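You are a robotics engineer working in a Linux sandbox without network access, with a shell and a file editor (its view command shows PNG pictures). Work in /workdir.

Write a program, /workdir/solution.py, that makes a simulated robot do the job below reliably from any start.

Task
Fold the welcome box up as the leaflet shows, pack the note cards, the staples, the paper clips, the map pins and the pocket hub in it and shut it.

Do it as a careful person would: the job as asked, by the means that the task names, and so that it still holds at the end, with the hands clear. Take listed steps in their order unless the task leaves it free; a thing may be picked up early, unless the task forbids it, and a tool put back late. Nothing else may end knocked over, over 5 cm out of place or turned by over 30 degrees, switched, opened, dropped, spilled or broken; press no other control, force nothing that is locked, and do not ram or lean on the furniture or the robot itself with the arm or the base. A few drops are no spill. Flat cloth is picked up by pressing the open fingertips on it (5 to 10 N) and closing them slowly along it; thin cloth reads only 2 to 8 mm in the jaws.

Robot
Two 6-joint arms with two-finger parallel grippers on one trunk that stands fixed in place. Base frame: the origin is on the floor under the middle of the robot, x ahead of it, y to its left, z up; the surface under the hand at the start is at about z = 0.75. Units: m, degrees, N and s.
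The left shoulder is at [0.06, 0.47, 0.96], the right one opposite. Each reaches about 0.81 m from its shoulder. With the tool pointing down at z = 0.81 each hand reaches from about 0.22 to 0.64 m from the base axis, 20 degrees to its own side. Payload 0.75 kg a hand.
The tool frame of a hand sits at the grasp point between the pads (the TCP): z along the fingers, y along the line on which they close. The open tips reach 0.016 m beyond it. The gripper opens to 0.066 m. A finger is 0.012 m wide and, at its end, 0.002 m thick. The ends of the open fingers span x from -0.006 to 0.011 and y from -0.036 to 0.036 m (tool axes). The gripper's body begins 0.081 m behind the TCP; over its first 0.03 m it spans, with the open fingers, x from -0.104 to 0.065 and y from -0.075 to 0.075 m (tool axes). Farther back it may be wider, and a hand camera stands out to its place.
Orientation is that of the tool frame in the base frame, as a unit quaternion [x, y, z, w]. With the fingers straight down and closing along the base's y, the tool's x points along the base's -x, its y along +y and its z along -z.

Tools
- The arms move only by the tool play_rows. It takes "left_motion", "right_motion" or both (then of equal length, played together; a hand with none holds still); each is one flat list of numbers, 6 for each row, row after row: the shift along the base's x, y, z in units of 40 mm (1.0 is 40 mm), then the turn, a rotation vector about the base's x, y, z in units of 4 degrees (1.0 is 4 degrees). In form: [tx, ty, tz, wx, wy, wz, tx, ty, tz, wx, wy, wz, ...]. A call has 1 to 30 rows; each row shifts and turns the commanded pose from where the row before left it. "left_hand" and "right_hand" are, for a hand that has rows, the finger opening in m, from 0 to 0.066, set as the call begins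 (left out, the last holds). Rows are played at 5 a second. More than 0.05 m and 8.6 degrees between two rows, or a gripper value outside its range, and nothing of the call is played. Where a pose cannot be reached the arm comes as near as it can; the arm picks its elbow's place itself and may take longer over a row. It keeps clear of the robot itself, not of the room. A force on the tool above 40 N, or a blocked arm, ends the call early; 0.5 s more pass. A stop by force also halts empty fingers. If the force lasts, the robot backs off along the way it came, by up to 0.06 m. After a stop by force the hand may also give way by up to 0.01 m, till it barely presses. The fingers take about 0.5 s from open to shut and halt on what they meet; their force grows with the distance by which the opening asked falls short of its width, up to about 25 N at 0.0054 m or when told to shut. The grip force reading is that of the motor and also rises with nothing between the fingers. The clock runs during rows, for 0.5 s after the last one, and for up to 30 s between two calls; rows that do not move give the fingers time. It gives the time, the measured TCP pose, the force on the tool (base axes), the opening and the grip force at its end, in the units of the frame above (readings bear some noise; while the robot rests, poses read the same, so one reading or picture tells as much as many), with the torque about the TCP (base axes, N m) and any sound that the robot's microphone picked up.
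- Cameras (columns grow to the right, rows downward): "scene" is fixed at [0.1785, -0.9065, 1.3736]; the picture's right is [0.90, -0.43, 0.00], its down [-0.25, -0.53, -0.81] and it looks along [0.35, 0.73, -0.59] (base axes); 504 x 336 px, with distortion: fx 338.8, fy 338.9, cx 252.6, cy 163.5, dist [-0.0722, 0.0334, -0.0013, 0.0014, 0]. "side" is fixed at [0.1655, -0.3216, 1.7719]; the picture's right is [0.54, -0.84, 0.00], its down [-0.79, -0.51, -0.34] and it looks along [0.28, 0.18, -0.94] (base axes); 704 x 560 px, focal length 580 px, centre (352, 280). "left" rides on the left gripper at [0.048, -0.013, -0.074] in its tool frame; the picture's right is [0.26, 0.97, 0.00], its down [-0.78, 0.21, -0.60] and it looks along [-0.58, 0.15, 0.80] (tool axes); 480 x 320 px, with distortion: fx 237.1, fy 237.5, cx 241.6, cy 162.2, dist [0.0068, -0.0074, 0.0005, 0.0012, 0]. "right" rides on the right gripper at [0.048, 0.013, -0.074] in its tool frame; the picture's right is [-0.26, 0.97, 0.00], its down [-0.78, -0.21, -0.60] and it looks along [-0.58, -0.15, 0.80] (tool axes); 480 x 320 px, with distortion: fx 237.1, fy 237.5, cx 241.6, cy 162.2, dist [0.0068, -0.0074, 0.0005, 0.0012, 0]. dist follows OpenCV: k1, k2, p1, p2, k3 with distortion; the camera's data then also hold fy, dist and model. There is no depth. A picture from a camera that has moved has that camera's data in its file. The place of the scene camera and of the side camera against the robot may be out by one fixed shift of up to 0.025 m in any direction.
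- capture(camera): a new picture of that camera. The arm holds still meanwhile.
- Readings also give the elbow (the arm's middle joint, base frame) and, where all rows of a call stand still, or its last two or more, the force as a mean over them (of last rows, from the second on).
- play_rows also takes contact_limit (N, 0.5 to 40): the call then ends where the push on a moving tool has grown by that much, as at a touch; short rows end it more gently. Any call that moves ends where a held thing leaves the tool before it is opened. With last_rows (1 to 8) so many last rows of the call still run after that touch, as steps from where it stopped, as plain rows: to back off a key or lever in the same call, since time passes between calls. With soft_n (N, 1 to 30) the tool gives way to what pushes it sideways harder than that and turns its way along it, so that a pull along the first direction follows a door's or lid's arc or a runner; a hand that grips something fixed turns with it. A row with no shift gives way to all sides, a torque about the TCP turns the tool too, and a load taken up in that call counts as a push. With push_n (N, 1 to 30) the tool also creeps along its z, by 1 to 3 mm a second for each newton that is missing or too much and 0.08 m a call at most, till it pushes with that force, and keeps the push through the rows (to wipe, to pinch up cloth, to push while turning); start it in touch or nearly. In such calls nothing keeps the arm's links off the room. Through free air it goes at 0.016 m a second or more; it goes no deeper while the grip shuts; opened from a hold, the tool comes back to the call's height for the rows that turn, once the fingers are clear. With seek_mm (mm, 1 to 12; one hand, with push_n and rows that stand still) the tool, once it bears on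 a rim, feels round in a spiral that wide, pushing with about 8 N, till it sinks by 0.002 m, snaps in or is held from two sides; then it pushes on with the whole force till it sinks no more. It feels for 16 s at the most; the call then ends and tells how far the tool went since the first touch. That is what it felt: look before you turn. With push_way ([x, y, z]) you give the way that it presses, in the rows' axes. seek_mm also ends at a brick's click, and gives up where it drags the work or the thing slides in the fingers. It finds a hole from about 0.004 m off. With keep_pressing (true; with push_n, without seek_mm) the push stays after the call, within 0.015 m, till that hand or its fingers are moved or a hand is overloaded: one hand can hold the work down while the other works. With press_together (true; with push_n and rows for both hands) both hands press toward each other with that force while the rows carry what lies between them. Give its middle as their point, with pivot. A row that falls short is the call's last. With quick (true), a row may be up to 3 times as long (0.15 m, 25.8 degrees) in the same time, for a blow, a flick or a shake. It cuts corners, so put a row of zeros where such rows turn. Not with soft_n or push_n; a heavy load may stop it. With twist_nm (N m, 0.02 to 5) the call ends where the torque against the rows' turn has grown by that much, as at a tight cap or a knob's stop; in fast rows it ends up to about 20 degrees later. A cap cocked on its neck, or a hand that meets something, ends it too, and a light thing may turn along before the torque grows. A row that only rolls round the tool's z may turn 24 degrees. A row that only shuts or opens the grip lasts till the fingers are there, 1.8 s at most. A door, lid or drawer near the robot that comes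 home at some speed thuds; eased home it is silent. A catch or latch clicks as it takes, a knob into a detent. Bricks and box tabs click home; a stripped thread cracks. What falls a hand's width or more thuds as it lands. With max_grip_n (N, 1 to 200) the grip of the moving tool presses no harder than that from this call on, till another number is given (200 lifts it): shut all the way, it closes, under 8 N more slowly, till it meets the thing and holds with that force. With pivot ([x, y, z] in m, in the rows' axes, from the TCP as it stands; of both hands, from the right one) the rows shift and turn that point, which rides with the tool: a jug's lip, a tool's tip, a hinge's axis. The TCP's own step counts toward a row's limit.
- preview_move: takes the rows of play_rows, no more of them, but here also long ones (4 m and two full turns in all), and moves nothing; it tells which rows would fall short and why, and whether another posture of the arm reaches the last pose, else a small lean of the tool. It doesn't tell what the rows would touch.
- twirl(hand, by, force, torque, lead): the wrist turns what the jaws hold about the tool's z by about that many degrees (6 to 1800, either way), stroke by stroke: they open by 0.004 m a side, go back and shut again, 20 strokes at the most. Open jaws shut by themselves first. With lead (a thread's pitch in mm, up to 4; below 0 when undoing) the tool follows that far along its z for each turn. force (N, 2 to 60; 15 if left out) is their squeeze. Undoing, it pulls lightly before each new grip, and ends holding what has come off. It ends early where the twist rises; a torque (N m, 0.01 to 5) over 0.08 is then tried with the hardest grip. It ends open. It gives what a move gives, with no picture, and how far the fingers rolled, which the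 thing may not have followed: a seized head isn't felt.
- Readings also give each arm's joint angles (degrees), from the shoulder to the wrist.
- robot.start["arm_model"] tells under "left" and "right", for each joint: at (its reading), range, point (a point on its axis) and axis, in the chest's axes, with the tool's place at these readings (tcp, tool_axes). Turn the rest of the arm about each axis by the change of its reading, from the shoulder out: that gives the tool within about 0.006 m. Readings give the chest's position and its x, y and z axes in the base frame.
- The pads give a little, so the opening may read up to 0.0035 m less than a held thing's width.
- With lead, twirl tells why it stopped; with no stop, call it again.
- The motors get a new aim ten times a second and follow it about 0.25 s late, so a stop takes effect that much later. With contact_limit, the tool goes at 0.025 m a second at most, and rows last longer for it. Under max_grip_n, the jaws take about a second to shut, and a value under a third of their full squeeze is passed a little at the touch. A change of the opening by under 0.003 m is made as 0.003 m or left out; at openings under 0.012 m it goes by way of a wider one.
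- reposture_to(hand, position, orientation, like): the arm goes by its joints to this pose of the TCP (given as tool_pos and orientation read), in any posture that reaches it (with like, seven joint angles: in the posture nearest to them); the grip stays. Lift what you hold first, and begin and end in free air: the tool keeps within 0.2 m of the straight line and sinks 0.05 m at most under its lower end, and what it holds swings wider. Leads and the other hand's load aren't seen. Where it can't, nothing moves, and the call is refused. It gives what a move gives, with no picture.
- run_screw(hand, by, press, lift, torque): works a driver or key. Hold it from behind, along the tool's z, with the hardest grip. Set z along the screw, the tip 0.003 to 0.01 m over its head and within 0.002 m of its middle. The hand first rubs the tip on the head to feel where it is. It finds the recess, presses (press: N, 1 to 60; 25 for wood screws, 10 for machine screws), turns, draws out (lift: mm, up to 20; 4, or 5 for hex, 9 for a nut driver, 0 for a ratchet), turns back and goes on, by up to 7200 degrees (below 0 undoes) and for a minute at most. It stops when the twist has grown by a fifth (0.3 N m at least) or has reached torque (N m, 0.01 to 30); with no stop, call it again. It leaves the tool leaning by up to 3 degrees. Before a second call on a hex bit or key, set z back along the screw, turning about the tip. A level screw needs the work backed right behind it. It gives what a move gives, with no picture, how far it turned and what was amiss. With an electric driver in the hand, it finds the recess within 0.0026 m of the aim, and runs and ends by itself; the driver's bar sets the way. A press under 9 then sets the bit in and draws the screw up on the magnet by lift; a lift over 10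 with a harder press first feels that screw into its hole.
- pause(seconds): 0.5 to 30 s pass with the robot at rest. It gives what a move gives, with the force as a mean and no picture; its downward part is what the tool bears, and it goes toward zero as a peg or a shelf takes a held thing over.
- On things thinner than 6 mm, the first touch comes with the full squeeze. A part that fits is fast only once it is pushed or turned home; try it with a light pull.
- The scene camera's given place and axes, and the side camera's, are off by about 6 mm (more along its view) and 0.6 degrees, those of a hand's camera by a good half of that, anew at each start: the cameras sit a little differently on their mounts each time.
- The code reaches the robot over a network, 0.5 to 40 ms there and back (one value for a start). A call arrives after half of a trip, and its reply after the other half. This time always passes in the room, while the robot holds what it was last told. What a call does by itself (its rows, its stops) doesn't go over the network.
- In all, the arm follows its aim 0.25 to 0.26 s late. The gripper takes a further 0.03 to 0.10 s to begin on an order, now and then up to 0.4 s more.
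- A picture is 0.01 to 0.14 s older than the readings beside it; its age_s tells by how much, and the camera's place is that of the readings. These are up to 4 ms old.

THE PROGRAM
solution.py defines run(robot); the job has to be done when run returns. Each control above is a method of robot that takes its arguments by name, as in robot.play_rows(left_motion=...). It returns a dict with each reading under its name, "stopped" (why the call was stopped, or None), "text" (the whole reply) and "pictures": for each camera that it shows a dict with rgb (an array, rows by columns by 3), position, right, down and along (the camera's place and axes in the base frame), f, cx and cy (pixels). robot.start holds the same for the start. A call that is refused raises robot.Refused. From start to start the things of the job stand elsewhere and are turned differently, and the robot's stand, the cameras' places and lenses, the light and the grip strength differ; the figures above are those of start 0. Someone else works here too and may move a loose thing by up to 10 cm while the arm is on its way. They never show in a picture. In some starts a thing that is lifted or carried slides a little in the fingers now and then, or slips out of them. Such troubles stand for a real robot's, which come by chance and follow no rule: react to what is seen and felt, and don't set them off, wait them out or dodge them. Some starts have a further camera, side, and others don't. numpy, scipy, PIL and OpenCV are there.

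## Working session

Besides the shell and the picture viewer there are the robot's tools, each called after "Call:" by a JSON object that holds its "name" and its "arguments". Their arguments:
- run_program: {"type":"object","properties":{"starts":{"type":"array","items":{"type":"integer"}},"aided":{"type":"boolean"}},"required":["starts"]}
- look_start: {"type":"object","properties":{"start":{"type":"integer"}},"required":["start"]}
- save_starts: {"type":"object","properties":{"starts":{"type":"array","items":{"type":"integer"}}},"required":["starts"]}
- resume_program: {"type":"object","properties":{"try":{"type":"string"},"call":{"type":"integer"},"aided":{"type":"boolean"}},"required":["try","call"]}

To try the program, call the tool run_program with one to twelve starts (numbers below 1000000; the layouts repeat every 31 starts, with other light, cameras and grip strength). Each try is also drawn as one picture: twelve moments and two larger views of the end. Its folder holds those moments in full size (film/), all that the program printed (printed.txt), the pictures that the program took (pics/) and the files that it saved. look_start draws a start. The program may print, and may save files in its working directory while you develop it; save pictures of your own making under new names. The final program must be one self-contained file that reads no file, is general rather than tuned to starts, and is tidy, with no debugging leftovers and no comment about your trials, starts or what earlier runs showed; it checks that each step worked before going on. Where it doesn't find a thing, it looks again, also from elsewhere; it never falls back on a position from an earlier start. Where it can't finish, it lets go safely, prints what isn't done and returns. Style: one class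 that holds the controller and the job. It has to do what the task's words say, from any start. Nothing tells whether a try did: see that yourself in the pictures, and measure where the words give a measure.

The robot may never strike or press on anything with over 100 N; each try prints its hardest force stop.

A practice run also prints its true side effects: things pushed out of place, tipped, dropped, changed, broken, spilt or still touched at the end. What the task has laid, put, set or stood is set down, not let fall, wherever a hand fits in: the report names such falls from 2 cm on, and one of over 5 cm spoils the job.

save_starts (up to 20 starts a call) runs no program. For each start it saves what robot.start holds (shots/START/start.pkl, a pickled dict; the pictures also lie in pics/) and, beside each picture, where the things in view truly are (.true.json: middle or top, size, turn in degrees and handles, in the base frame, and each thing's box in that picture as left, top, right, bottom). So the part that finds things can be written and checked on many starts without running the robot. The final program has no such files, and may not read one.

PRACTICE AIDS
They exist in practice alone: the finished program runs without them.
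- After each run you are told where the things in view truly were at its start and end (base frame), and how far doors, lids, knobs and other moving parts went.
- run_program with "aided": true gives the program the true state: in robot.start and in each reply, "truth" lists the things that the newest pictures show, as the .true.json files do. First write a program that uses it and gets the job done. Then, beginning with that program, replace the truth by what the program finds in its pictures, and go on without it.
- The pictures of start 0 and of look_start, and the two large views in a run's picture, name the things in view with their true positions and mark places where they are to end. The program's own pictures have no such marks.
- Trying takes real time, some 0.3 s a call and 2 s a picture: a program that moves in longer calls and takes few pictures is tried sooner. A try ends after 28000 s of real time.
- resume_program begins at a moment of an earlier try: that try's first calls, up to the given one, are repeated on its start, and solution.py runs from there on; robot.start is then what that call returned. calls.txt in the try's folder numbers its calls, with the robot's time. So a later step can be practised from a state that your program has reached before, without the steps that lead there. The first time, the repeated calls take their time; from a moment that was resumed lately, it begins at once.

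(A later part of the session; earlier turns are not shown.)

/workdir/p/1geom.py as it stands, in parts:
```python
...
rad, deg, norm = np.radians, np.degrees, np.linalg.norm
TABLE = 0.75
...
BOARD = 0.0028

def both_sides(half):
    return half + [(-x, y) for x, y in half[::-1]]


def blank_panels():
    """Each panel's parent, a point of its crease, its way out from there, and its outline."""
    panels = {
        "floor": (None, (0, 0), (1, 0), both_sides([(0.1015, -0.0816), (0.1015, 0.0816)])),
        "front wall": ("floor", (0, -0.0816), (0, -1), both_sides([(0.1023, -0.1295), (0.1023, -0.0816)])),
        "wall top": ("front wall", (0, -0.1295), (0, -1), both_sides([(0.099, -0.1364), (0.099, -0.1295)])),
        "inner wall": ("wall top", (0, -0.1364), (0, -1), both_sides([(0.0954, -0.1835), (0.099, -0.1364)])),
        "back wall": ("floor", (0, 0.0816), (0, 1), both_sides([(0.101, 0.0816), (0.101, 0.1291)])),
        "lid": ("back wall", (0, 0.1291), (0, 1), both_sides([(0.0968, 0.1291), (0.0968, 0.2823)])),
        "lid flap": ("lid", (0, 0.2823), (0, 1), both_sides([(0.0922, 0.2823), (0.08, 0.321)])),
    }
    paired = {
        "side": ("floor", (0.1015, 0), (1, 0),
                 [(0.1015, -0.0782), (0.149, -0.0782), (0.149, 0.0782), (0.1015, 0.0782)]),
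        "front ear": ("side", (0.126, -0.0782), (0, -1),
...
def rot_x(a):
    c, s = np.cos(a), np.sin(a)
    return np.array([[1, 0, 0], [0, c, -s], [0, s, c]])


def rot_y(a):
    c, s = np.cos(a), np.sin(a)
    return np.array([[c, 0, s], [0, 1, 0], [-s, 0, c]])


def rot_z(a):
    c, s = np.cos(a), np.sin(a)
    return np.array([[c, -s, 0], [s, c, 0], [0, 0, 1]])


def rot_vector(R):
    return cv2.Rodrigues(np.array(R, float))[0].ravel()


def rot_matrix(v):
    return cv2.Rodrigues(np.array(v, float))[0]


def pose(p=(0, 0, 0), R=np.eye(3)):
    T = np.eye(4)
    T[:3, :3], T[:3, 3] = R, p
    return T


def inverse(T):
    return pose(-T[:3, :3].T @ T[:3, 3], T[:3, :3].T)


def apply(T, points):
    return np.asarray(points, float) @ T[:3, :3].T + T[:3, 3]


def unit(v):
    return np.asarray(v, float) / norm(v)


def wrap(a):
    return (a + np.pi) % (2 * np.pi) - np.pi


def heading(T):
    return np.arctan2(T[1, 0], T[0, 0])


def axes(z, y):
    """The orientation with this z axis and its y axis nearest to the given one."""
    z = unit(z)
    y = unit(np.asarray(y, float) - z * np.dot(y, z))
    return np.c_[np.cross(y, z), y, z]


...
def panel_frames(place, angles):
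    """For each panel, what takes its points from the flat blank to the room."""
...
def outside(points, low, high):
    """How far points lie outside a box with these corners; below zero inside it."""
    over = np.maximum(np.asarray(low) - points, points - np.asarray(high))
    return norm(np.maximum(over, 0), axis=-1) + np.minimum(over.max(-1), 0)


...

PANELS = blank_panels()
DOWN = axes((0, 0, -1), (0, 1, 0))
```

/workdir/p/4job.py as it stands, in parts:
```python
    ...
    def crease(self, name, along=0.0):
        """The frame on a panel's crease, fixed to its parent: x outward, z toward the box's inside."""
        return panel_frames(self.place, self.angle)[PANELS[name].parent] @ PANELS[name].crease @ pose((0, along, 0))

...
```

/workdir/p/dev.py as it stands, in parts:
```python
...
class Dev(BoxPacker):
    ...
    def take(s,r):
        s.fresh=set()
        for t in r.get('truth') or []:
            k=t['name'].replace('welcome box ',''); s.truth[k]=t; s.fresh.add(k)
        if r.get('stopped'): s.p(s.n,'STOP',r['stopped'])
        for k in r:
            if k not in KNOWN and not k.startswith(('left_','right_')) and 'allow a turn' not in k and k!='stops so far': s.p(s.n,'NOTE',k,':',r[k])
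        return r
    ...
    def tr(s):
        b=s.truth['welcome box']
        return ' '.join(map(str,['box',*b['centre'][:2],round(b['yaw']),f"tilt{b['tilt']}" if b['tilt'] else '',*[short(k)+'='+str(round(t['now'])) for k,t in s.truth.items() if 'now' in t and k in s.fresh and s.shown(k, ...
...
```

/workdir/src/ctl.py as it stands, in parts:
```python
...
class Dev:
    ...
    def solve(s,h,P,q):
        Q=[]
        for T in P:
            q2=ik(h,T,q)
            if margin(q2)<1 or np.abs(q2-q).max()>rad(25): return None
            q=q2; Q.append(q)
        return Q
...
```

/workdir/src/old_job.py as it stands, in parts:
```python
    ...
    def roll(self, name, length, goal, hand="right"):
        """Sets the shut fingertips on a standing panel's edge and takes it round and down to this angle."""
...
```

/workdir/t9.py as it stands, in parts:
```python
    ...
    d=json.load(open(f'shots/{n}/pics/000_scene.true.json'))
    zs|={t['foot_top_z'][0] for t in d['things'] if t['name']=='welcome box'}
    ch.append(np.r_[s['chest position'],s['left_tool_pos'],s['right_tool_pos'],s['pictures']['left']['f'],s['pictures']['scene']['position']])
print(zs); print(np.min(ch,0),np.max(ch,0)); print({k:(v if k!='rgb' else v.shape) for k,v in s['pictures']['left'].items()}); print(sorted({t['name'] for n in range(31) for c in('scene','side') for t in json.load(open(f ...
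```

View /workdir/v/a.png

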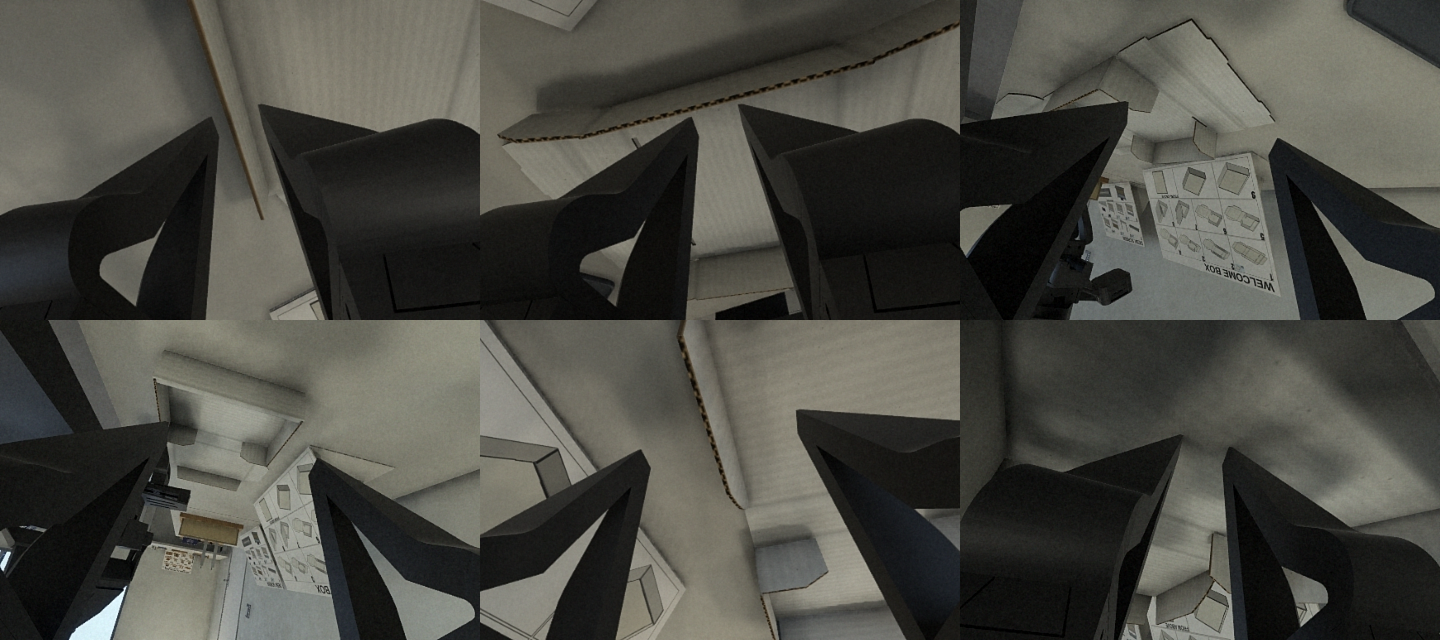

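```bash
cd /workdir
python3 - <<'E'
import re
s=open('/workdir/p/1geom.py').read()
s=s.replace('''both_sides([(0.0954, -0.1835), (0.099, -0.1364)])),''','''both_sides(
            [(0.039, -0.1835), (0.041, -0.1868), (0.072, -0.1868), (0.074, -0.1835), (0.0954, -0.1835), (0.099, -0.1364)])),''')
s=s.replace('''

PANELS = blank_panels()
DOWN = axes((0, 0, -1), (0, 1, 0))
''','')
open('/workdir/p/1geom.py','w').write(s)
E
cat > p/1see.py <<'E'


def blank_edges():
    """Short pieces of the blank's outline, creases and slots; fold names the panel that a crease turns."""
    pieces, names = [], list(PANELS)
    lines = [("floor", (x, -0.0765), (x + 0.034, -0.0765), True) for x in (-0.073, 0.039)]
    lines += [(name, a, b, False) for name, panel in PANELS.items() for a, b in zip(panel.outline, np.roll(panel.outline, -1, 0))]
    for name, a, b, slot in lines:
        run = np.subtract(b, a)
        n, out = round(norm(run) / 0.014), unit((run[1], -run[0]))
        for middle in (a + run * (i + 0.5) / n for i in range(n)):
            beside = [other for other, panel in PANELS.items() if name in (panel.parent, other) or other == PANELS[name].parent
                      if cv2.pointPolygonTest(np.float32(panel.outline), tuple(middle + 0.001 * out), False) > 0]
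            fold = -1 if slot or not beside else max(names.index(name), names.index(beside[0]))
            pieces.append((names.index(name), fold, slot, (*middle, BOARD / 2), (*run / n, 0), (*out, 0)))
    return Rec(**{key: np.array(column) for key, column in zip(("panel", "fold", "slot", "middle", "run", "out"), zip(*pieces))})


def view_of(picture):
    """A picture without distortion, with its camera and the logarithm of its brightness where that isn't black."""
    K = np.array([[picture["f"], 0, picture["cx"]], [0, picture.get("fy", picture["f"]), picture["cy"]], [0, 0, 1]])
    rgb = cv2.undistort(picture["rgb"], K, np.array(picture.get("dist", np.zeros(5)), float)).astype(np.float32)
    grey = rgb @ np.float32([0.2, 0.35, 0.45])
    black = cv2.morphologyEx(np.uint8(cv2.blur(grey, (3, 3)) < 0.27 * np.percentile(grey, 85)), cv2.MORPH_OPEN, np.ones((7, 7)))
    shade = np.where(cv2.dilate(black, np.ones((5, 5))), np.nan, np.log(grey + 8))
    R = Rotation.from_matrix(np.c_[picture["right"], picture["down"], picture["along"]]).as_matrix()
    return Rec(rgb=rgb, shade=shade, K=K, pose=pose(picture["position"], R))


def project(view, points, camera=None):
    rays = apply(inverse(view.pose if camera is None else camera), points) @ view.K.T
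    return rays[..., :2] / np.maximum(rays[..., 2:], 1e-3)


def sample(image, pixels):
    values = cv2.remap(image, np.float32(pixels).reshape(len(pixels), -1, 2), None, cv2.INTER_LINEAR, borderValue=[np.nan] * 3)
    return values.reshape(pixels.shape[:-1] + image.shape[2:])


def grid(low, high, cell, z=TABLE):
    """Points of a level plane, with x by rows and y by columns."""
    return np.stack(np.meshgrid(*(np.arange(a, b, cell) for a, b in zip(low, high)), [z], indexing="ij"), -1)[:, :, 0]


def on_panels(place, angles, panels, points):
    frames = np.array(list(panel_frames(place, angles).values()))[panels]
    return np.einsum("nij,nj->ni", frames[:, :3, :3], points) + frames[:, :3, 3]


def edges_in_sight(eye, place, angles):
    """The pieces of edge that show from a point: as a dark line, as the end of the white, or as a change of shade."""
    frames = panel_frames(place, angles)
    eyes = np.array([apply(inverse(frame), eye) for frame in frames.values()])
    ray = eyes[EDGES.panel] - EDGES.middle
    outward, folds = (ray * EDGES.out).sum(1), np.array([*angles.values(), 90])[EDGES.fold]
    cut = (EDGES.fold < 0) & ~EDGES.slot & (outward > 0.35 * abs(ray[:, 2]))
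    point = EDGES.middle + np.outer(~cut * np.sign(ray[:, 2]), (0, 0, BOARD / 2))
    room = on_panels(place, angles, EDGES.panel, point)
    shows = abs(folds) > 25
    for panel, frame, there in zip(PANELS.values(), frames.values(), eyes):
        local = apply(inverse(frame), room)
        share = (BOARD / 2 - local[:, 2]) / (there[2] - local[:, 2] + 1e-9)
        through = local + share[:, None] * (there - local)
        shows &= (share < 0) | (share > 1) | (outside(through, *panel.extent) > 0) | (abs(local[:, 2] - BOARD / 2) < 1e-5)
    kind = np.where(cut | EDGES.slot, LINE, np.where((EDGES.fold < 0) & (room[:, 2] < place[2, 3] + 0.008), RIM, STEP))
    return Rec(panel=EDGES.panel[shows], point=point[shows], run=EDGES.run[shows], out=EDGES.out[shows], kind=kind[shows])


def edge_maps(shade):
    """How strongly each kind of edge shows in a picture, for sixteen directions across it."""
    known = np.float32(np.isfinite(shade))
    smooth = cv2.GaussianBlur(np.nan_to_num(shade), (0, 0), 1.1) / (cv2.GaussianBlur(known, (0, 0), 1.1) + 1e-6)
    known, maps = cv2.erode(known, np.ones((3, 3))), []
    for a in np.arange(16) * np.pi / 8:
        def across(image):
            return np.tensordot(np.float32([np.cos(a), np.sin(a)]), np.gradient(image), 1)

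        u, v = np.tensordot(rot_z(-a)[:2, :2], np.mgrid[-4:5, -4:5], 1)
        kernel = np.exp(-2 * u ** 2) * (abs(v) < 4.1)
        slope = cv2.filter2D(across(smooth), -1, kernel / kernel.sum())
        maps.append([cv2.dilate(np.minimum(strength * known, 1), np.ones((2, 2))) for strength in (30 * across(slope), -35 * slope, 20 * abs(slope))])
    maps = np.float32(maps)
    return np.float32([[m - cv2.blur(m, (21, 21)) * known for m in kinds] for kinds in maps])


def search_box(view, places, angles, reach, cell):
    """Tries places of the box with all level shifts within reach; gives the best one and its score."""
    eye, low = view.pose[:3, 3], places[0][:2, 3] - reach - 0.37
    maps = edge_maps(sample(view.shade, project(view, grid(low, places[0][:2, 3] + reach + 0.37, cell))))
    shifts, best = [np.arange(-r, r, cell) for r in np.broadcast_to(reach, 2)], (-1, None)
    for place in places:
        seen = edges_in_sight(eye, place, angles)
        middle, end, out = (on_panels(place, angles, seen.panel, seen.point + d) for d in (0, seen.run, 0.001 * seen.out))
        scale = (eye[2] - TABLE) / np.maximum(eye[2] - middle[:, 2], 0.02)
        middle, end, out = (eye[:2] + (p - eye)[:, :2] * (eye[2] - TABLE) / np.maximum(eye[2] - p[:, 2:], 0.02) for p in (middle, end, out))
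        normal = (end - middle) @ [[0, 1], [-1, 0]]
        normal *= np.sign((normal * (out - middle)).sum(1))[:, None]
        way = np.round(np.arctan2(normal[:, 1], normal[:, 0]) * 8 / np.pi).astype(int) % 16
        rows, columns = (np.clip((middle[:, k, None] + np.outer(scale, shifts[k]) - low[k]) / cell + 1, 0, maps.shape[2 + k] - 1).astype(int) for k in (0, 1))
        rows = ((way * 3 + seen.kind)[:, None] * maps.shape[2] + rows) * maps.shape[3]
        score = np.tensordot(np.float32(WEIGHT[seen.kind]), maps.take(rows[:, :, None] + columns[:, None]), 1)
        i, j = np.unravel_index(score.argmax(), score.shape)
        if score[i, j] > best[0]:
            best = score[i, j], pose((shifts[0][i], shifts[1][j], 0)) @ place
    return best[::-1]


def find_edges(view, camera, place, angles, reach):
    """Looks up to reach pixels across each piece of edge; gives where it is found and how clearly."""
    seen = edges_in_sight(camera[:3, 3], place, angles)
    middle, end, out = (project(view, on_panels(place, angles, seen.panel, seen.point + d), camera) for d in (0, 0.1 * seen.run, 0.001 * seen.out))
    normal = (end - middle) @ [[0, 1], [-1, 0]]
    normal *= (np.where((normal * (out - middle)).sum(1) < 0, -1, 1) / (norm(normal, axis=1) + 1e-9))[:, None]
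    steps = np.arange(-reach - 5, reach + 5.1, 0.5)
    profile = sample(view.shade, middle[:, None, None] + steps[:, None, None] * normal[:, None, None]
                     + np.linspace(-4.5, 4.5, 9)[:, None] * (end - middle)[:, None, None]).mean(2)
    slope = np.gradient(gaussian_filter1d(profile, 1.5, truncate=2.5), axis=1)
    strength = np.choose(seen.kind[:, None], (110 * np.gradient(gaussian_filter1d(slope, 1.5, truncate=2), axis=1), -70 * slope, 70 * abs(slope)))
    a, b, c = strength[:, 9:-11], strength[:, 10:-10], strength[:, 11:-9]
    rating = np.where((b > a) & (b >= c), np.minimum(b, 2) * np.exp(-(steps[10:-10] / reach) ** 2), 0)
    k, n = rating.argmax(1), np.arange(len(rating))
    shift = steps[10 + k] + np.nan_to_num(0.25 * (a - c) / np.minimum(a - 2 * b + c, -1e-6))[n, k].clip(-0.5, 0.5)
    seen.normal, seen.pixel, seen.open = normal, middle + shift[:, None] * normal, np.isfinite(b[:, b.shape[1] // 2])
    seen.weight = np.where(seen.open & (rating[n, k] > 0), np.clip(1.3 * b[n, k] - 0.3, 0, 1), 0) * WEIGHT[seen.kind]
    return seen


def fit_box(view, place, angles, doubts):
    """Fits the camera (6 values), the box's place (3) and its angles to the edges in a picture, each within its doubt."""
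    def state(x):
        x = x * doubts
        return (view.pose @ pose(x[:3], rot_matrix(x[3:6])), place @ pose((*x[6:8], 0), rot_z(x[8])),
                {name: a + d for (name, a), d in zip(angles.items(), x[9:])})

    def misses(x):
        camera, *box = state(x)
        return ((project(view, on_panels(*box, seen.panel, seen.point), camera) - seen.pixel) * seen.normal).sum(1)

    x, ones = np.zeros(len(doubts)), np.eye(len(doubts))
    for reach in (7, 5, 4, 3, 2.5, 2.5):
        seen = find_edges(view, *state(x), reach)
        miss = misses(x)
        slopes, step = np.array([(misses(x + 0.01 * d) - miss) * 100 for d in ones]).T, 0 * x
        for width in (0.6, 0.35, 0.25, 0.25):
            weight = 2 * seen.weight ** 2 / (1 + ((miss + slopes @ step) / (width * reach)) ** 2) ** 2
            known = slopes.T * weight @ slopes
            step = -np.linalg.solve(known + ones, slopes.T @ (weight * miss) + x)
        x = x + step
    camera, place, angles = state(x)
    hits = seen.weight * (abs(miss + slopes @ step) < 1)
    return Rec(camera=camera, place=place, angles=angles, known=known / np.outer(doubts, doubts), seen=seen, miss=miss + slopes @ step,
               doubts=doubts * np.sqrt(np.diag(np.linalg.inv(known + ones))), hits=hits.sum(),
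               share=hits.sum() / (WEIGHT[seen.kind] @ seen.open + 1e-6))


LINE, RIM, STEP = range(3)
WEIGHT = np.array([1, 1, 0.45])
PANELS = blank_panels()
EDGES = blank_edges()
DOWN = axes((0, 0, -1), (0, 1, 0))
E
cat > lib.py <<'E'
import glob,pickle,json,time,sys
for f in sorted(glob.glob('/workdir/p/1*.py')): exec(open(f).read())
exec(''.join(open(f).read() for f in sorted(glob.glob('/workdir/p/[2-9]*.py'))))
np.set_printoptions(precision=4,suppress=True,linewidth=200)
FLAT={n:0.0 for n in PANELS}
def things(n):
    return {t['name'].replace('welcome box ',''):t for c in ('left','right','side','scene') for f in glob.glob(f'/workdir/shots/{n}/pics/000_{c}.true.json') for t in json.load(open(f))['things']}
def truebox(tr,fresh=None):
    a=[(0,0)];b=[tr['welcome box']['centre'][:2]]
    for k,p in PANELS.items():
        if p.parent=='floor' and k in tr and (fresh is None or k in fresh): a.append(p.crease[:2,3]);b.append(tr[k]['pivot'][:2])
    a=np.array(a)@[1,1j];b=np.array(b)@[1,1j]
    yaw=np.angle(((b-b.mean())*np.conj(a-a.mean())).sum()+0.004*np.exp(1j*rad(tr['welcome box']['yaw']))); c=b.mean()-a.mean()*np.exp(1j*yaw)
    return pose([c.real,c.imag,0.75],rot_z(yaw))
def perr(A,B): return np.r_[(A[:2,3]-B[:2,3])*1000,deg(wrap(heading(A)-heading(B)))].round(1)
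def draw(view,fit,z=1):
    im=cv2.resize(np.clip(view.rgb*230/np.percentile(view.rgb,98),0,255).astype(np.uint8),None,fx=z,fy=z,interpolation=cv2.INTER_CUBIC); s=fit.seen
    for p,k,w,m,o in zip(project(view,on_panels(fit.place,fit.angles,s.panel,s.point),fit.camera),s.kind,s.weight,fit.miss,s.open):
        if o: cv2.circle(im,tuple(int(v) for v in ((p+.5)*z-.5)*16),18,[(0,255,0),(0,200,255),(255,255,0)][k] if w>0.1 and abs(m)<1 else (255,0,0),-1,cv2.LINE_AA,4)
    return im
def montage(ims,n=3,w=1440):
    ims=[cv2.resize(i,ims[0].shape[1::-1]) for i in ims]
    while len(ims)%n: ims.append(ims[0]*0)
    im=np.vstack([np.hstack(ims[i:i+n]) for i in range(0,len(ims),n)])
    cv2.imwrite('/workdir/v/a.png',cv2.resize(im,None,fx=w/im.shape[1],fy=w/im.shape[1],interpolation=cv2.INTER_AREA)[...,::-1])
E
cat > t10.py <<'E'
from lib import *
ims=[]
for n in range(31):
    s=pickle.load(open(f'shots/{n}/start.pkl','rb')); B=truebox(things(n)); p=s['pictures']['scene']
    v=view_of(p); t=time.time()
    P,sc=search_box(v,[pose((0.43,0,TABLE),rot_z(rad(a))) for a in range(0,360,2)],FLAT,np.array([0.18,0.42]),0.004)
    f=fit_box(v,P,FLAT,np.r_[[1e-4]*6,.01,.01,.05,[.01]*15])
    print(n,p.get('model'),p['rgb'].shape[:2],round(sc,1),perr(P,B),perr(f.place,B),round(f.hits),round(f.share,2),round(time.time()-t,1))
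    if abs(perr(P,B)).max()>35: ims.append(draw(v,f))
if ims: montage(ims[:9])
E
python3 t10.py
```

```text
0 radial (336, 504) 79.8 [-0.6 -6.2  0. ] [-0.2 -2.7  0.1] 97 0.69 1.5
1 radial (336, 504) 80.9 [ 12.8 -13.   -0. ] [ 11.8 -10.2   0.8] 110 0.76 1.4
2 radial (336, 504) 57.2 [   8.9  412.3 -145.9] [   9.3  400.3 -142.4] 32 0.28 1.4
3 radial (336, 504) 83.3 [-18.6   9.8  -0.1] [-18.2   8.7  -0.6] 104 0.83 1.3
4 radial (336, 504) 64.1 [21.8 18.6  1.3] [24.5 23.   0.4] 88 0.66 1.4
5 radial (336, 504) 84.0 [ 2.8 -8.2  0.1] [ 2.2 -5.9 -0.2] 115 0.82 1.3
6 radial (336, 504) 78.7 [ 55.6 363.4  -6.1] [ 61.7 370.3  -5.9] 43 0.31 1.3
7 radial (336, 504) 72.4 [ 5.7 -8.7  0.3] [ 6.5 -1.4 -0.4] 72 0.7 1.3
8 radial (336, 504) 79.0 [ 7.3 -8.1 -0.5] [ 5.5 -9.6 -0.3] 54 0.38 1.3
9 radial (336, 504) 84.0 [2.  3.  0.4] [ 3.7  3.4 -0.2] 74 0.51 1.3
10 radial (336, 504) 69.8 [-1.2 -4.   0.7] [ 2.4 -5.7 -0.1] 62 0.43 1.3
11 radial (336, 504) 58.2 [-54.3 566.1 -92.7] [-56.3 566.2 -91.6] 24 0.2 1.3
12 radial (336, 504) 83.6 [-1.  22.9  0. ] [ 1.6 21.6 -0.2] 130 0.9 1.3
13 radial (336, 504) 68.6 [ 27.6 319.2 -65.3] [ 27.  323.4 -63.5] 40 0.28 1.3
14 radial (336, 504) 83.0 [ 5.9 -9.4  0.7] [ 6.3 -8.7 -0.3] 102 0.7 1.3
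15 radial (336, 504) 74.6 [-6.6  7.3  1. ] [-3.4  4.4  0.4] 92 0.72 1.4
16 radial (336, 504) 92.7 [ -3.4 -12.2  -0.3] [ -3.9 -11.3   0.3] 142 0.98 1.4
17 radial (336, 504) 107.9 [-13.6   6.    0. ] [-12.3   7.3   0.3] 124 0.86 1.4
18 radial (336, 504) 92.4 [-20.2 -23.6  -0. ] [-19.1 -17.7  -0.3] 73 0.57 1.3
19 radial (336, 504) 87.0 [-2.8 -5.4 -0.6] [-0.  -6.5 -0.4] 110 0.76 1.3
20 radial (336, 504) 64.8 [-51.1 231.3 -20.7] [-57.7 233.8 -20.3] 29 0.2 1.4
21 radial (336, 504) 79.6 [   4.3  363.  -101.8] [   6.7  362.5 -103.3] 42 0.29 1.3
22 radial (336, 504) 93.4 [ 13.6 -11.4   0.3] [17.1 -7.8 -0.1] 121 0.83 1.3
23 radial (336, 504) 98.3 [-7.  18.9  0.8] [-8.3 19.   0.6] 141 0.97 1.4
24 radial (336, 504) 66.9 [17.6 16.2 -0.5] [20.4 10.9 -0.7] 71 0.68 1.4
25 radial (336, 504) 83.9 [-6.4  1.2 -0.6] [-7.9  2.1 -0.4] 66 0.45 1.3
26 radial (336, 504) 89.8 [-11.  -11.2  -0.4] [-10.3  -7.9  -0.2] 121 0.85 1.3
27 radial (336, 504) 94.3 [-6.8  4.   0. ] [-7.8  6.6  0. ] 63 0.44 1.3
28 radial (336, 504) 77.1 [-0.8 27.4 -0.7] [ 2.6 23.3 -0.3] 79 0.54 1.3
29 radial (336, 504) 81.1 [ 3.2 -4.3  0. ] [ 4.8 -4.2  0.1] 125 0.86 1.3
30 radial (336, 504) 73.8 [14.2 -7.8  0. ] [ 18.4 -11.    0.6] 71 0.52 1.3
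```

View /workdir/v/a.png

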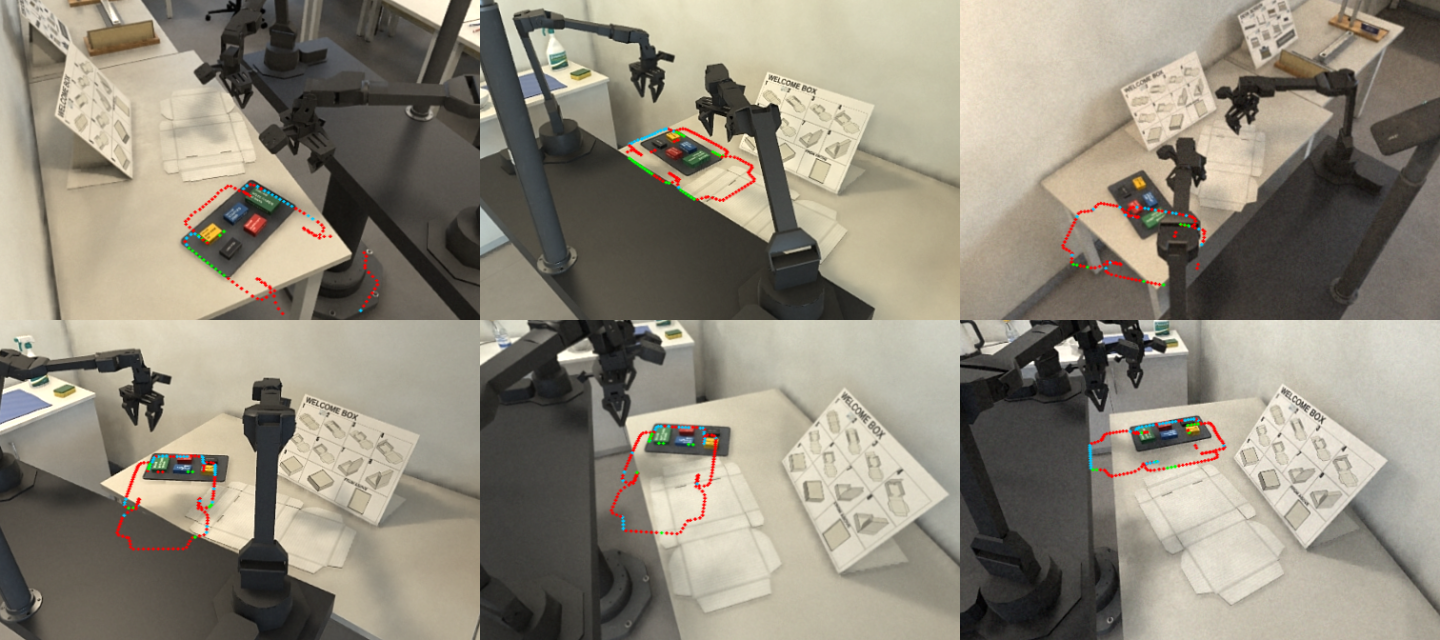

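```bash
cd /workdir; python3 - <<'E'
s=open('/workdir/p/1see.py').read()
s=s.replace("np.minimum(strength * known, 1)","np.clip(strength * known, 0, 1)")
s=s.replace("    shows = abs(folds) > 25\n","    groove = (abs(folds) < 10) & (EDGES.fold == EDGES.panel) & (ray[:, 2] > 0)\n    shows = groove | (abs(folds) > 25)\n")
s=s.replace("np.where(cut | EDGES.slot, LINE","np.where(cut | groove | EDGES.slot, LINE")
open('/workdir/p/1see.py','w').write(s)
s=open('t10.py').read()
s=s.replace("print(n,p.get('model'),p['rgb'].shape[:2],round(sc,1),perr(P,B),perr(f.place,B),round(f.hits),round(f.share,2),round(time.time()-t,1))","print(n,round(sc),perr(f.place,B).round().astype(int),round(f.hits),round(f.share,2),end=' | ')")
open('t10.py','w').write(s)
E
python3 t10.py
cat > t11.py <<'E'
from lib import *
rng=np.random.default_rng(0); ims=[]
for run in ('005_start20','005_start29'):
    D=pickle.load(open(f'v/cal_{run}.pkl','rb'))
    for e in D[::2]:
        v=view_of(e['pic']); t=time.time(); B=e['B']; P0=B@pose((*rng.uniform(-.02,.02,2),0),rot_z(0.01))
        places=[pose((0,0,z))@P0@pose(R=rot_x(rad(a))@rot_y(rad(b))@rot_z(rad(c))) for z in (0,-.012,.012) for a in (0,-3,3) for b in (0,-3,3) for c in np.arange(-6,6.1,1.5)]
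        P,sc=search_box(v,places,FLAT,0.07,0.003)
        v.pose=P0@inverse(P)@v.pose
        f=fit_box(v,P0,FLAT,np.r_[[.02]*3,[.06]*3,[1e-5]*3,[.01]*15])
        A=inverse(P0)@f.camera; C=inverse(B)@e['T']; d=inverse(C)@A
        print(e['h'][0],round(sc),round(f.hits),round(f.share,2),round(norm(d[:3,3])*1000,1),round(deg(norm(rot_vector(d[:3,:3]))),1),round(time.time()-t,1),end=' | ')
        ims.append(draw(v,f))
montage(ims[::4][:9])
E
python3 t11.py
```

```text
0 108 [-1 -4  0] 151 0.54 | 1 117 [ 12 -10   1] 191 0.68 | 2 72 [-15 -39   0] 90 0.32 | 3 115 [-18   9  -1] 160 0.64 | 4 95 [21 20  0] 158 0.58 | 5 117 [ 2 -6  0] 178 0.64 | 6 73 [18  9  0] 101 0.47 | 7 96 [ 6 -5  0] 119 0.58 | 8 105 [6 1 0] 107 0.38 | 9 120 [3 6 0] 137 0.49 | 10 101 [2 6 0] 104 0.37 | 11 77 [12 -5  0] 124 0.51 | 12 124 [ 2 23  0] 208 0.74 | 13 92 [10 -2  0] 134 0.6 | 14 116 [ 7 -7  0] 183 0.65 | 15 122 [-4  6  0] 172 0.65 | 16 132 [ -4 -11   0] 232 0.82 | 17 145 [-12   7   0] 206 0.73 | 18 123 [-19 -22   0] 115 0.44 | 19 119 [ 0 -5  0] 183 0.65 | 20 91 [-1  1  0] 98 0.35 | 21 95 [-4 14  0] 102 0.36 | 22 132 [17 -8  0] 206 0.73 | 23 136 [-8 20  1] 224 0.79 | 24 78 [20 13 -1] 98 0.48 | 25 111 [-9  7  0] 86 0.3 | 26 133 [-10  -8   0] 206 0.73 | 27 128 [-8  7  0] 109 0.39 | 28 115 [ 2 30  0] 157 0.55 | 29 116 [ 5 -4  0] 198 0.7 | 30 81 [ 18 -10   0] 129 0.47 | r 45 38 0.43 1.9 0.4 1.1 | r 45 48 0.63 1.2 0.2 1.1 | r 43 31 0.43 6.6 0.7 1.1 | r 72 86 0.58 4.1 0.6 1.1 | r 25 13 0.11 68.6 5.3 1.0 | r 62 66 0.63 2.3 0.3 1.0 | r 75 83 0.54 1.1 0.2 1.0 | r 75 81 0.59 0.7 0.1 1.0 | r 59 58 0.48 4.2 0.5 1.0 | r 70 70 0.54 0.7 0.1 1.1 | r 57 68 0.6 1.4 0.2 1.0 | r 50 44 0.51 2.7 0.5 1.1 | r 64 82 0.71 4.3 0.5 0.9 | r 31 19 0.31 15.1 2.2 0.9 | r 45 43 0.55 0.8 0.3 0.9 | r 52 61 0.56 1.5 0.2 0.9 | r 46 34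 0.48 3.5 0.5 0.9 | r 39 26 0.4 1.6 0.5 0.9 | l 54 81 0.6 3.5 0.5 0.9 | l 68 85 0.61 1.0 0.1 0.9 | l 57 64 0.45 0.8 0.2 0.9 | l 48 54 0.5 2.6 0.5 0.9 | l 56 81 0.53 1.4 0.2 0.9 | l 63 85 0.48 2.0 0.2 0.9 | l 50 63 0.46 2.0 0.3 0.9 | l 52 71 0.49 29.7 1.5 1.0 | l 66 92 0.57 1.9 0.3 1.0 | l 49 69 0.56 0.7 0.3 0.9 | r 63 66 0.59 2.7 0.4 1.0 | r 76 83 0.64 1.3 0.2 1.0 | r 38 33 0.5 4.9 0.7 1.0 | r 61 36 0.34 10.3 1.5 1.0 | r 74 74 0.56 0.8 0.1 1.0 | r 41 44 0.58 1.1 0.2 1.0 | r 55 42 0.52 0.3 0.1 1.1 | r 35 20 0.34 0.7 0.1 1.1 | r 74 80 0.61 0.7 0.1 1.1 | r 73 67 0.55 1.5 0.2 1.1 | r 82 81 0.58 0.9 0.1 1.1 | r 46 45 0.55 3.3 0.5 1.1 | r 65 82 0.76 2.6 0.4 1.1 | r 43 35 0.51 3.5 0.7 1.1 | r 39 23 0.38 6.6 1.9 1.1 | r 71 85 0.56 0.6 0.1 1.1 | r 53 46 0.53 3.4 0.6 1.1 | r 76 79 0.61 2.4 0.3 1.1 | l 69 75 0.58 0.1 0.0 1.1 | l 65 72 0.59 1.1 0.2 1.1 | l 95 120 0.67 1.2 0.1 1.0 | l 87 111 0.64 1.2 0.2 1.0 | l 58 50 0.49 0.4 0.1 1.0 | l 67 78 0.56 0.4 0.0 0.9 | l 73 91 0.73 2.3 0.2 0.9 | l 77 73 0.53 2.2 0.4 0.9 | l 46 24 0.2 72.8 4.5 0.9 | l 62 66 0.62 3.8 0.4 0.9 | 
```

View /workdir/v/a.png

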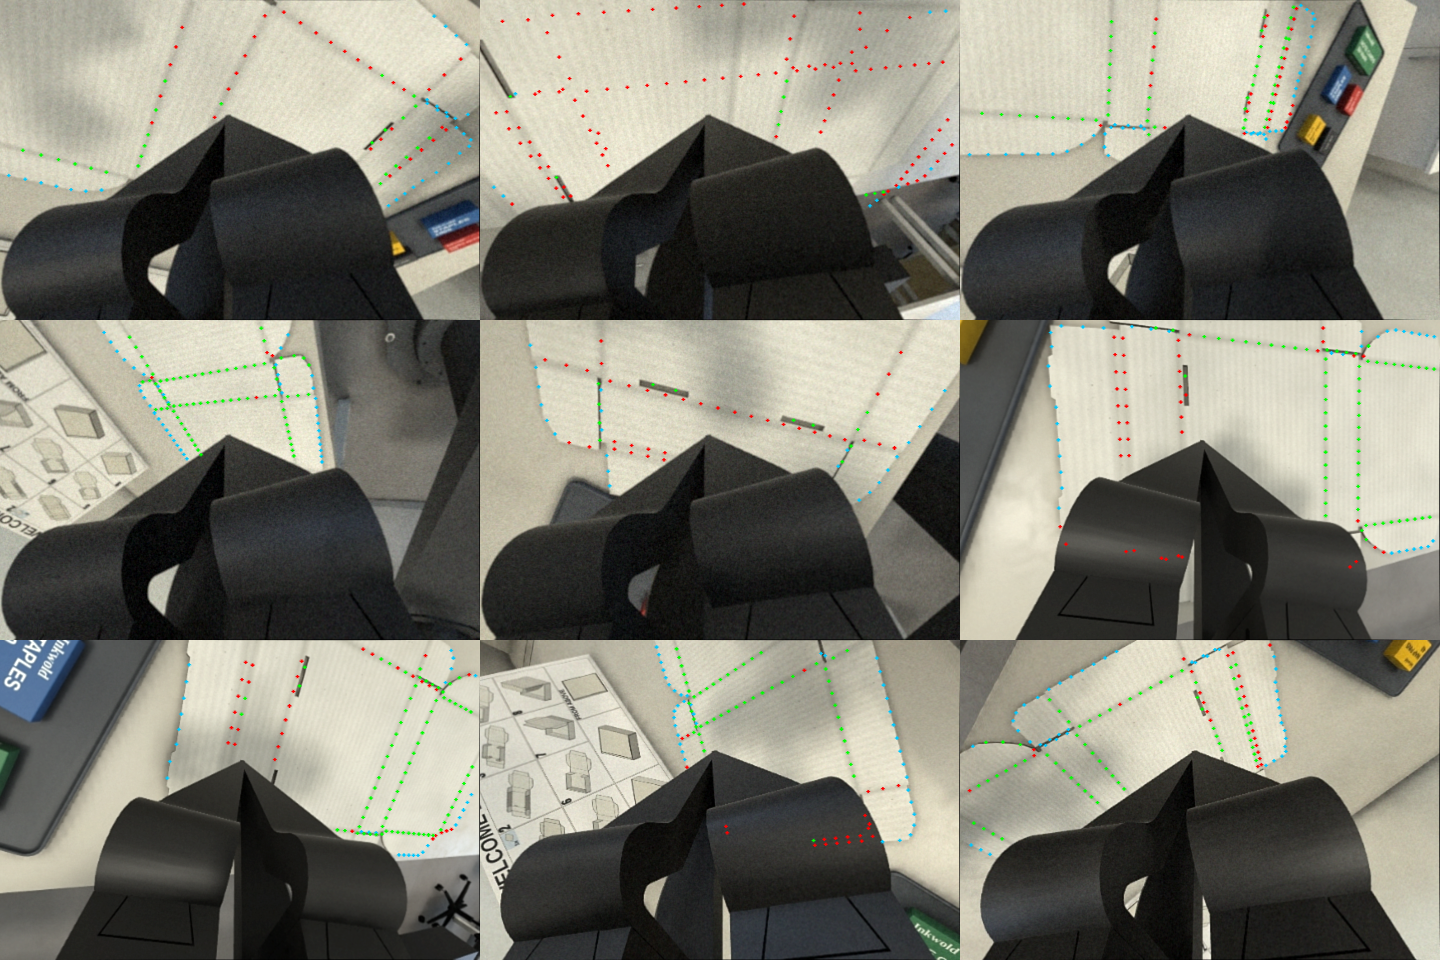

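```bash
cd /workdir; python3 - <<'E'
s=open('/workdir/p/1see.py').read()
s=s.replace("(EDGES.fold == EDGES.panel) & (ray[:, 2] > 0)","(EDGES.fold == EDGES.panel) & (ray[:, 2] > 0) & (point[:, 1] > -0.08)")
s=s.replace("    kind = np.where(cut | groove | EDGES.slot, LINE, np.where((EDGES.fold < 0) & (room[:, 2] < place[2, 3] + 0.008), RIM, STEP))",
"    kind = np.select((cut | EDGES.slot, groove, (EDGES.fold < 0) & (apply(inverse(place), room)[:, 2] < 0.008)), (LINE, GROOVE, RIM), STEP)")
s=s.replace("((way * 3 + seen.kind)","((way * 3 + seen.kind % 3)")
s=s.replace("steps = np.arange(-reach - 5, reach + 5.1, 0.5)","steps = np.arange(-reach - 5, reach + 5.1, 0.5)")
s=s.replace("""    strength = np.choose(seen.kind[:, None], (110 * np.gradient(gaussian_filter1d(slope, 1.5, truncate=2), axis=1), -70 * slope, 70 * abs(slope)))""",
"""    narrow, wide = (np.gradient(gaussian_filter1d(slope, width, truncate=2), axis=1) for width in (1.5, 3.5))
    strength = np.choose(seen.kind[:, None], (110 * narrow, -70 * slope, 70 * abs(slope), 550 * wide))""")
s=s.replace("LINE, RIM, STEP = range(3)\nWEIGHT = np.array([1, 1, 0.45])","LINE, RIM, STEP, GROOVE = range(4)\nWEIGHT = np.array([1, 1, 0.45, 0.6])")
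open('/workdir/p/1see.py','w').write(s)
E
cat > t4.py <<'E'
from lib import *
ims=[]
for n in range(31):
    s=pickle.load(open(f'shots/{n}/start.pkl','rb')); B=truebox(things(n))
    G=grid((0.1,-0.65),(0.85,0.45),0.004)
    im=np.fmax(*[(lambda v: sample(v.rgb/np.percentile(v.rgb,90),project(v,G)))(view_of(s['pictures'][c])) for c in ('side','scene')])
    im=np.clip(np.nan_to_num(im)*200,0,255).astype(np.uint8)
    for p in PANELS.values():
        q=(apply(B,np.c_[p.outline,0*p.outline[:,0]])[:,:2]-(0.1,-0.65))/0.004
        cv2.polylines(im,[q[:,::-1].astype(np.int32)],True,(255,0,0))
    for x in (0.25,0.55): im[int((x-.1)/.004),::3]=(0,0,255)
    im=im[::-1,::-1].copy(); cv2.putText(im,str(n),(3,180),0,0.6,(0,255,0),2); ims.append(im)
montage(ims[:30],6,1600)
E
python3 t4.py
```

```text
(no output)
```

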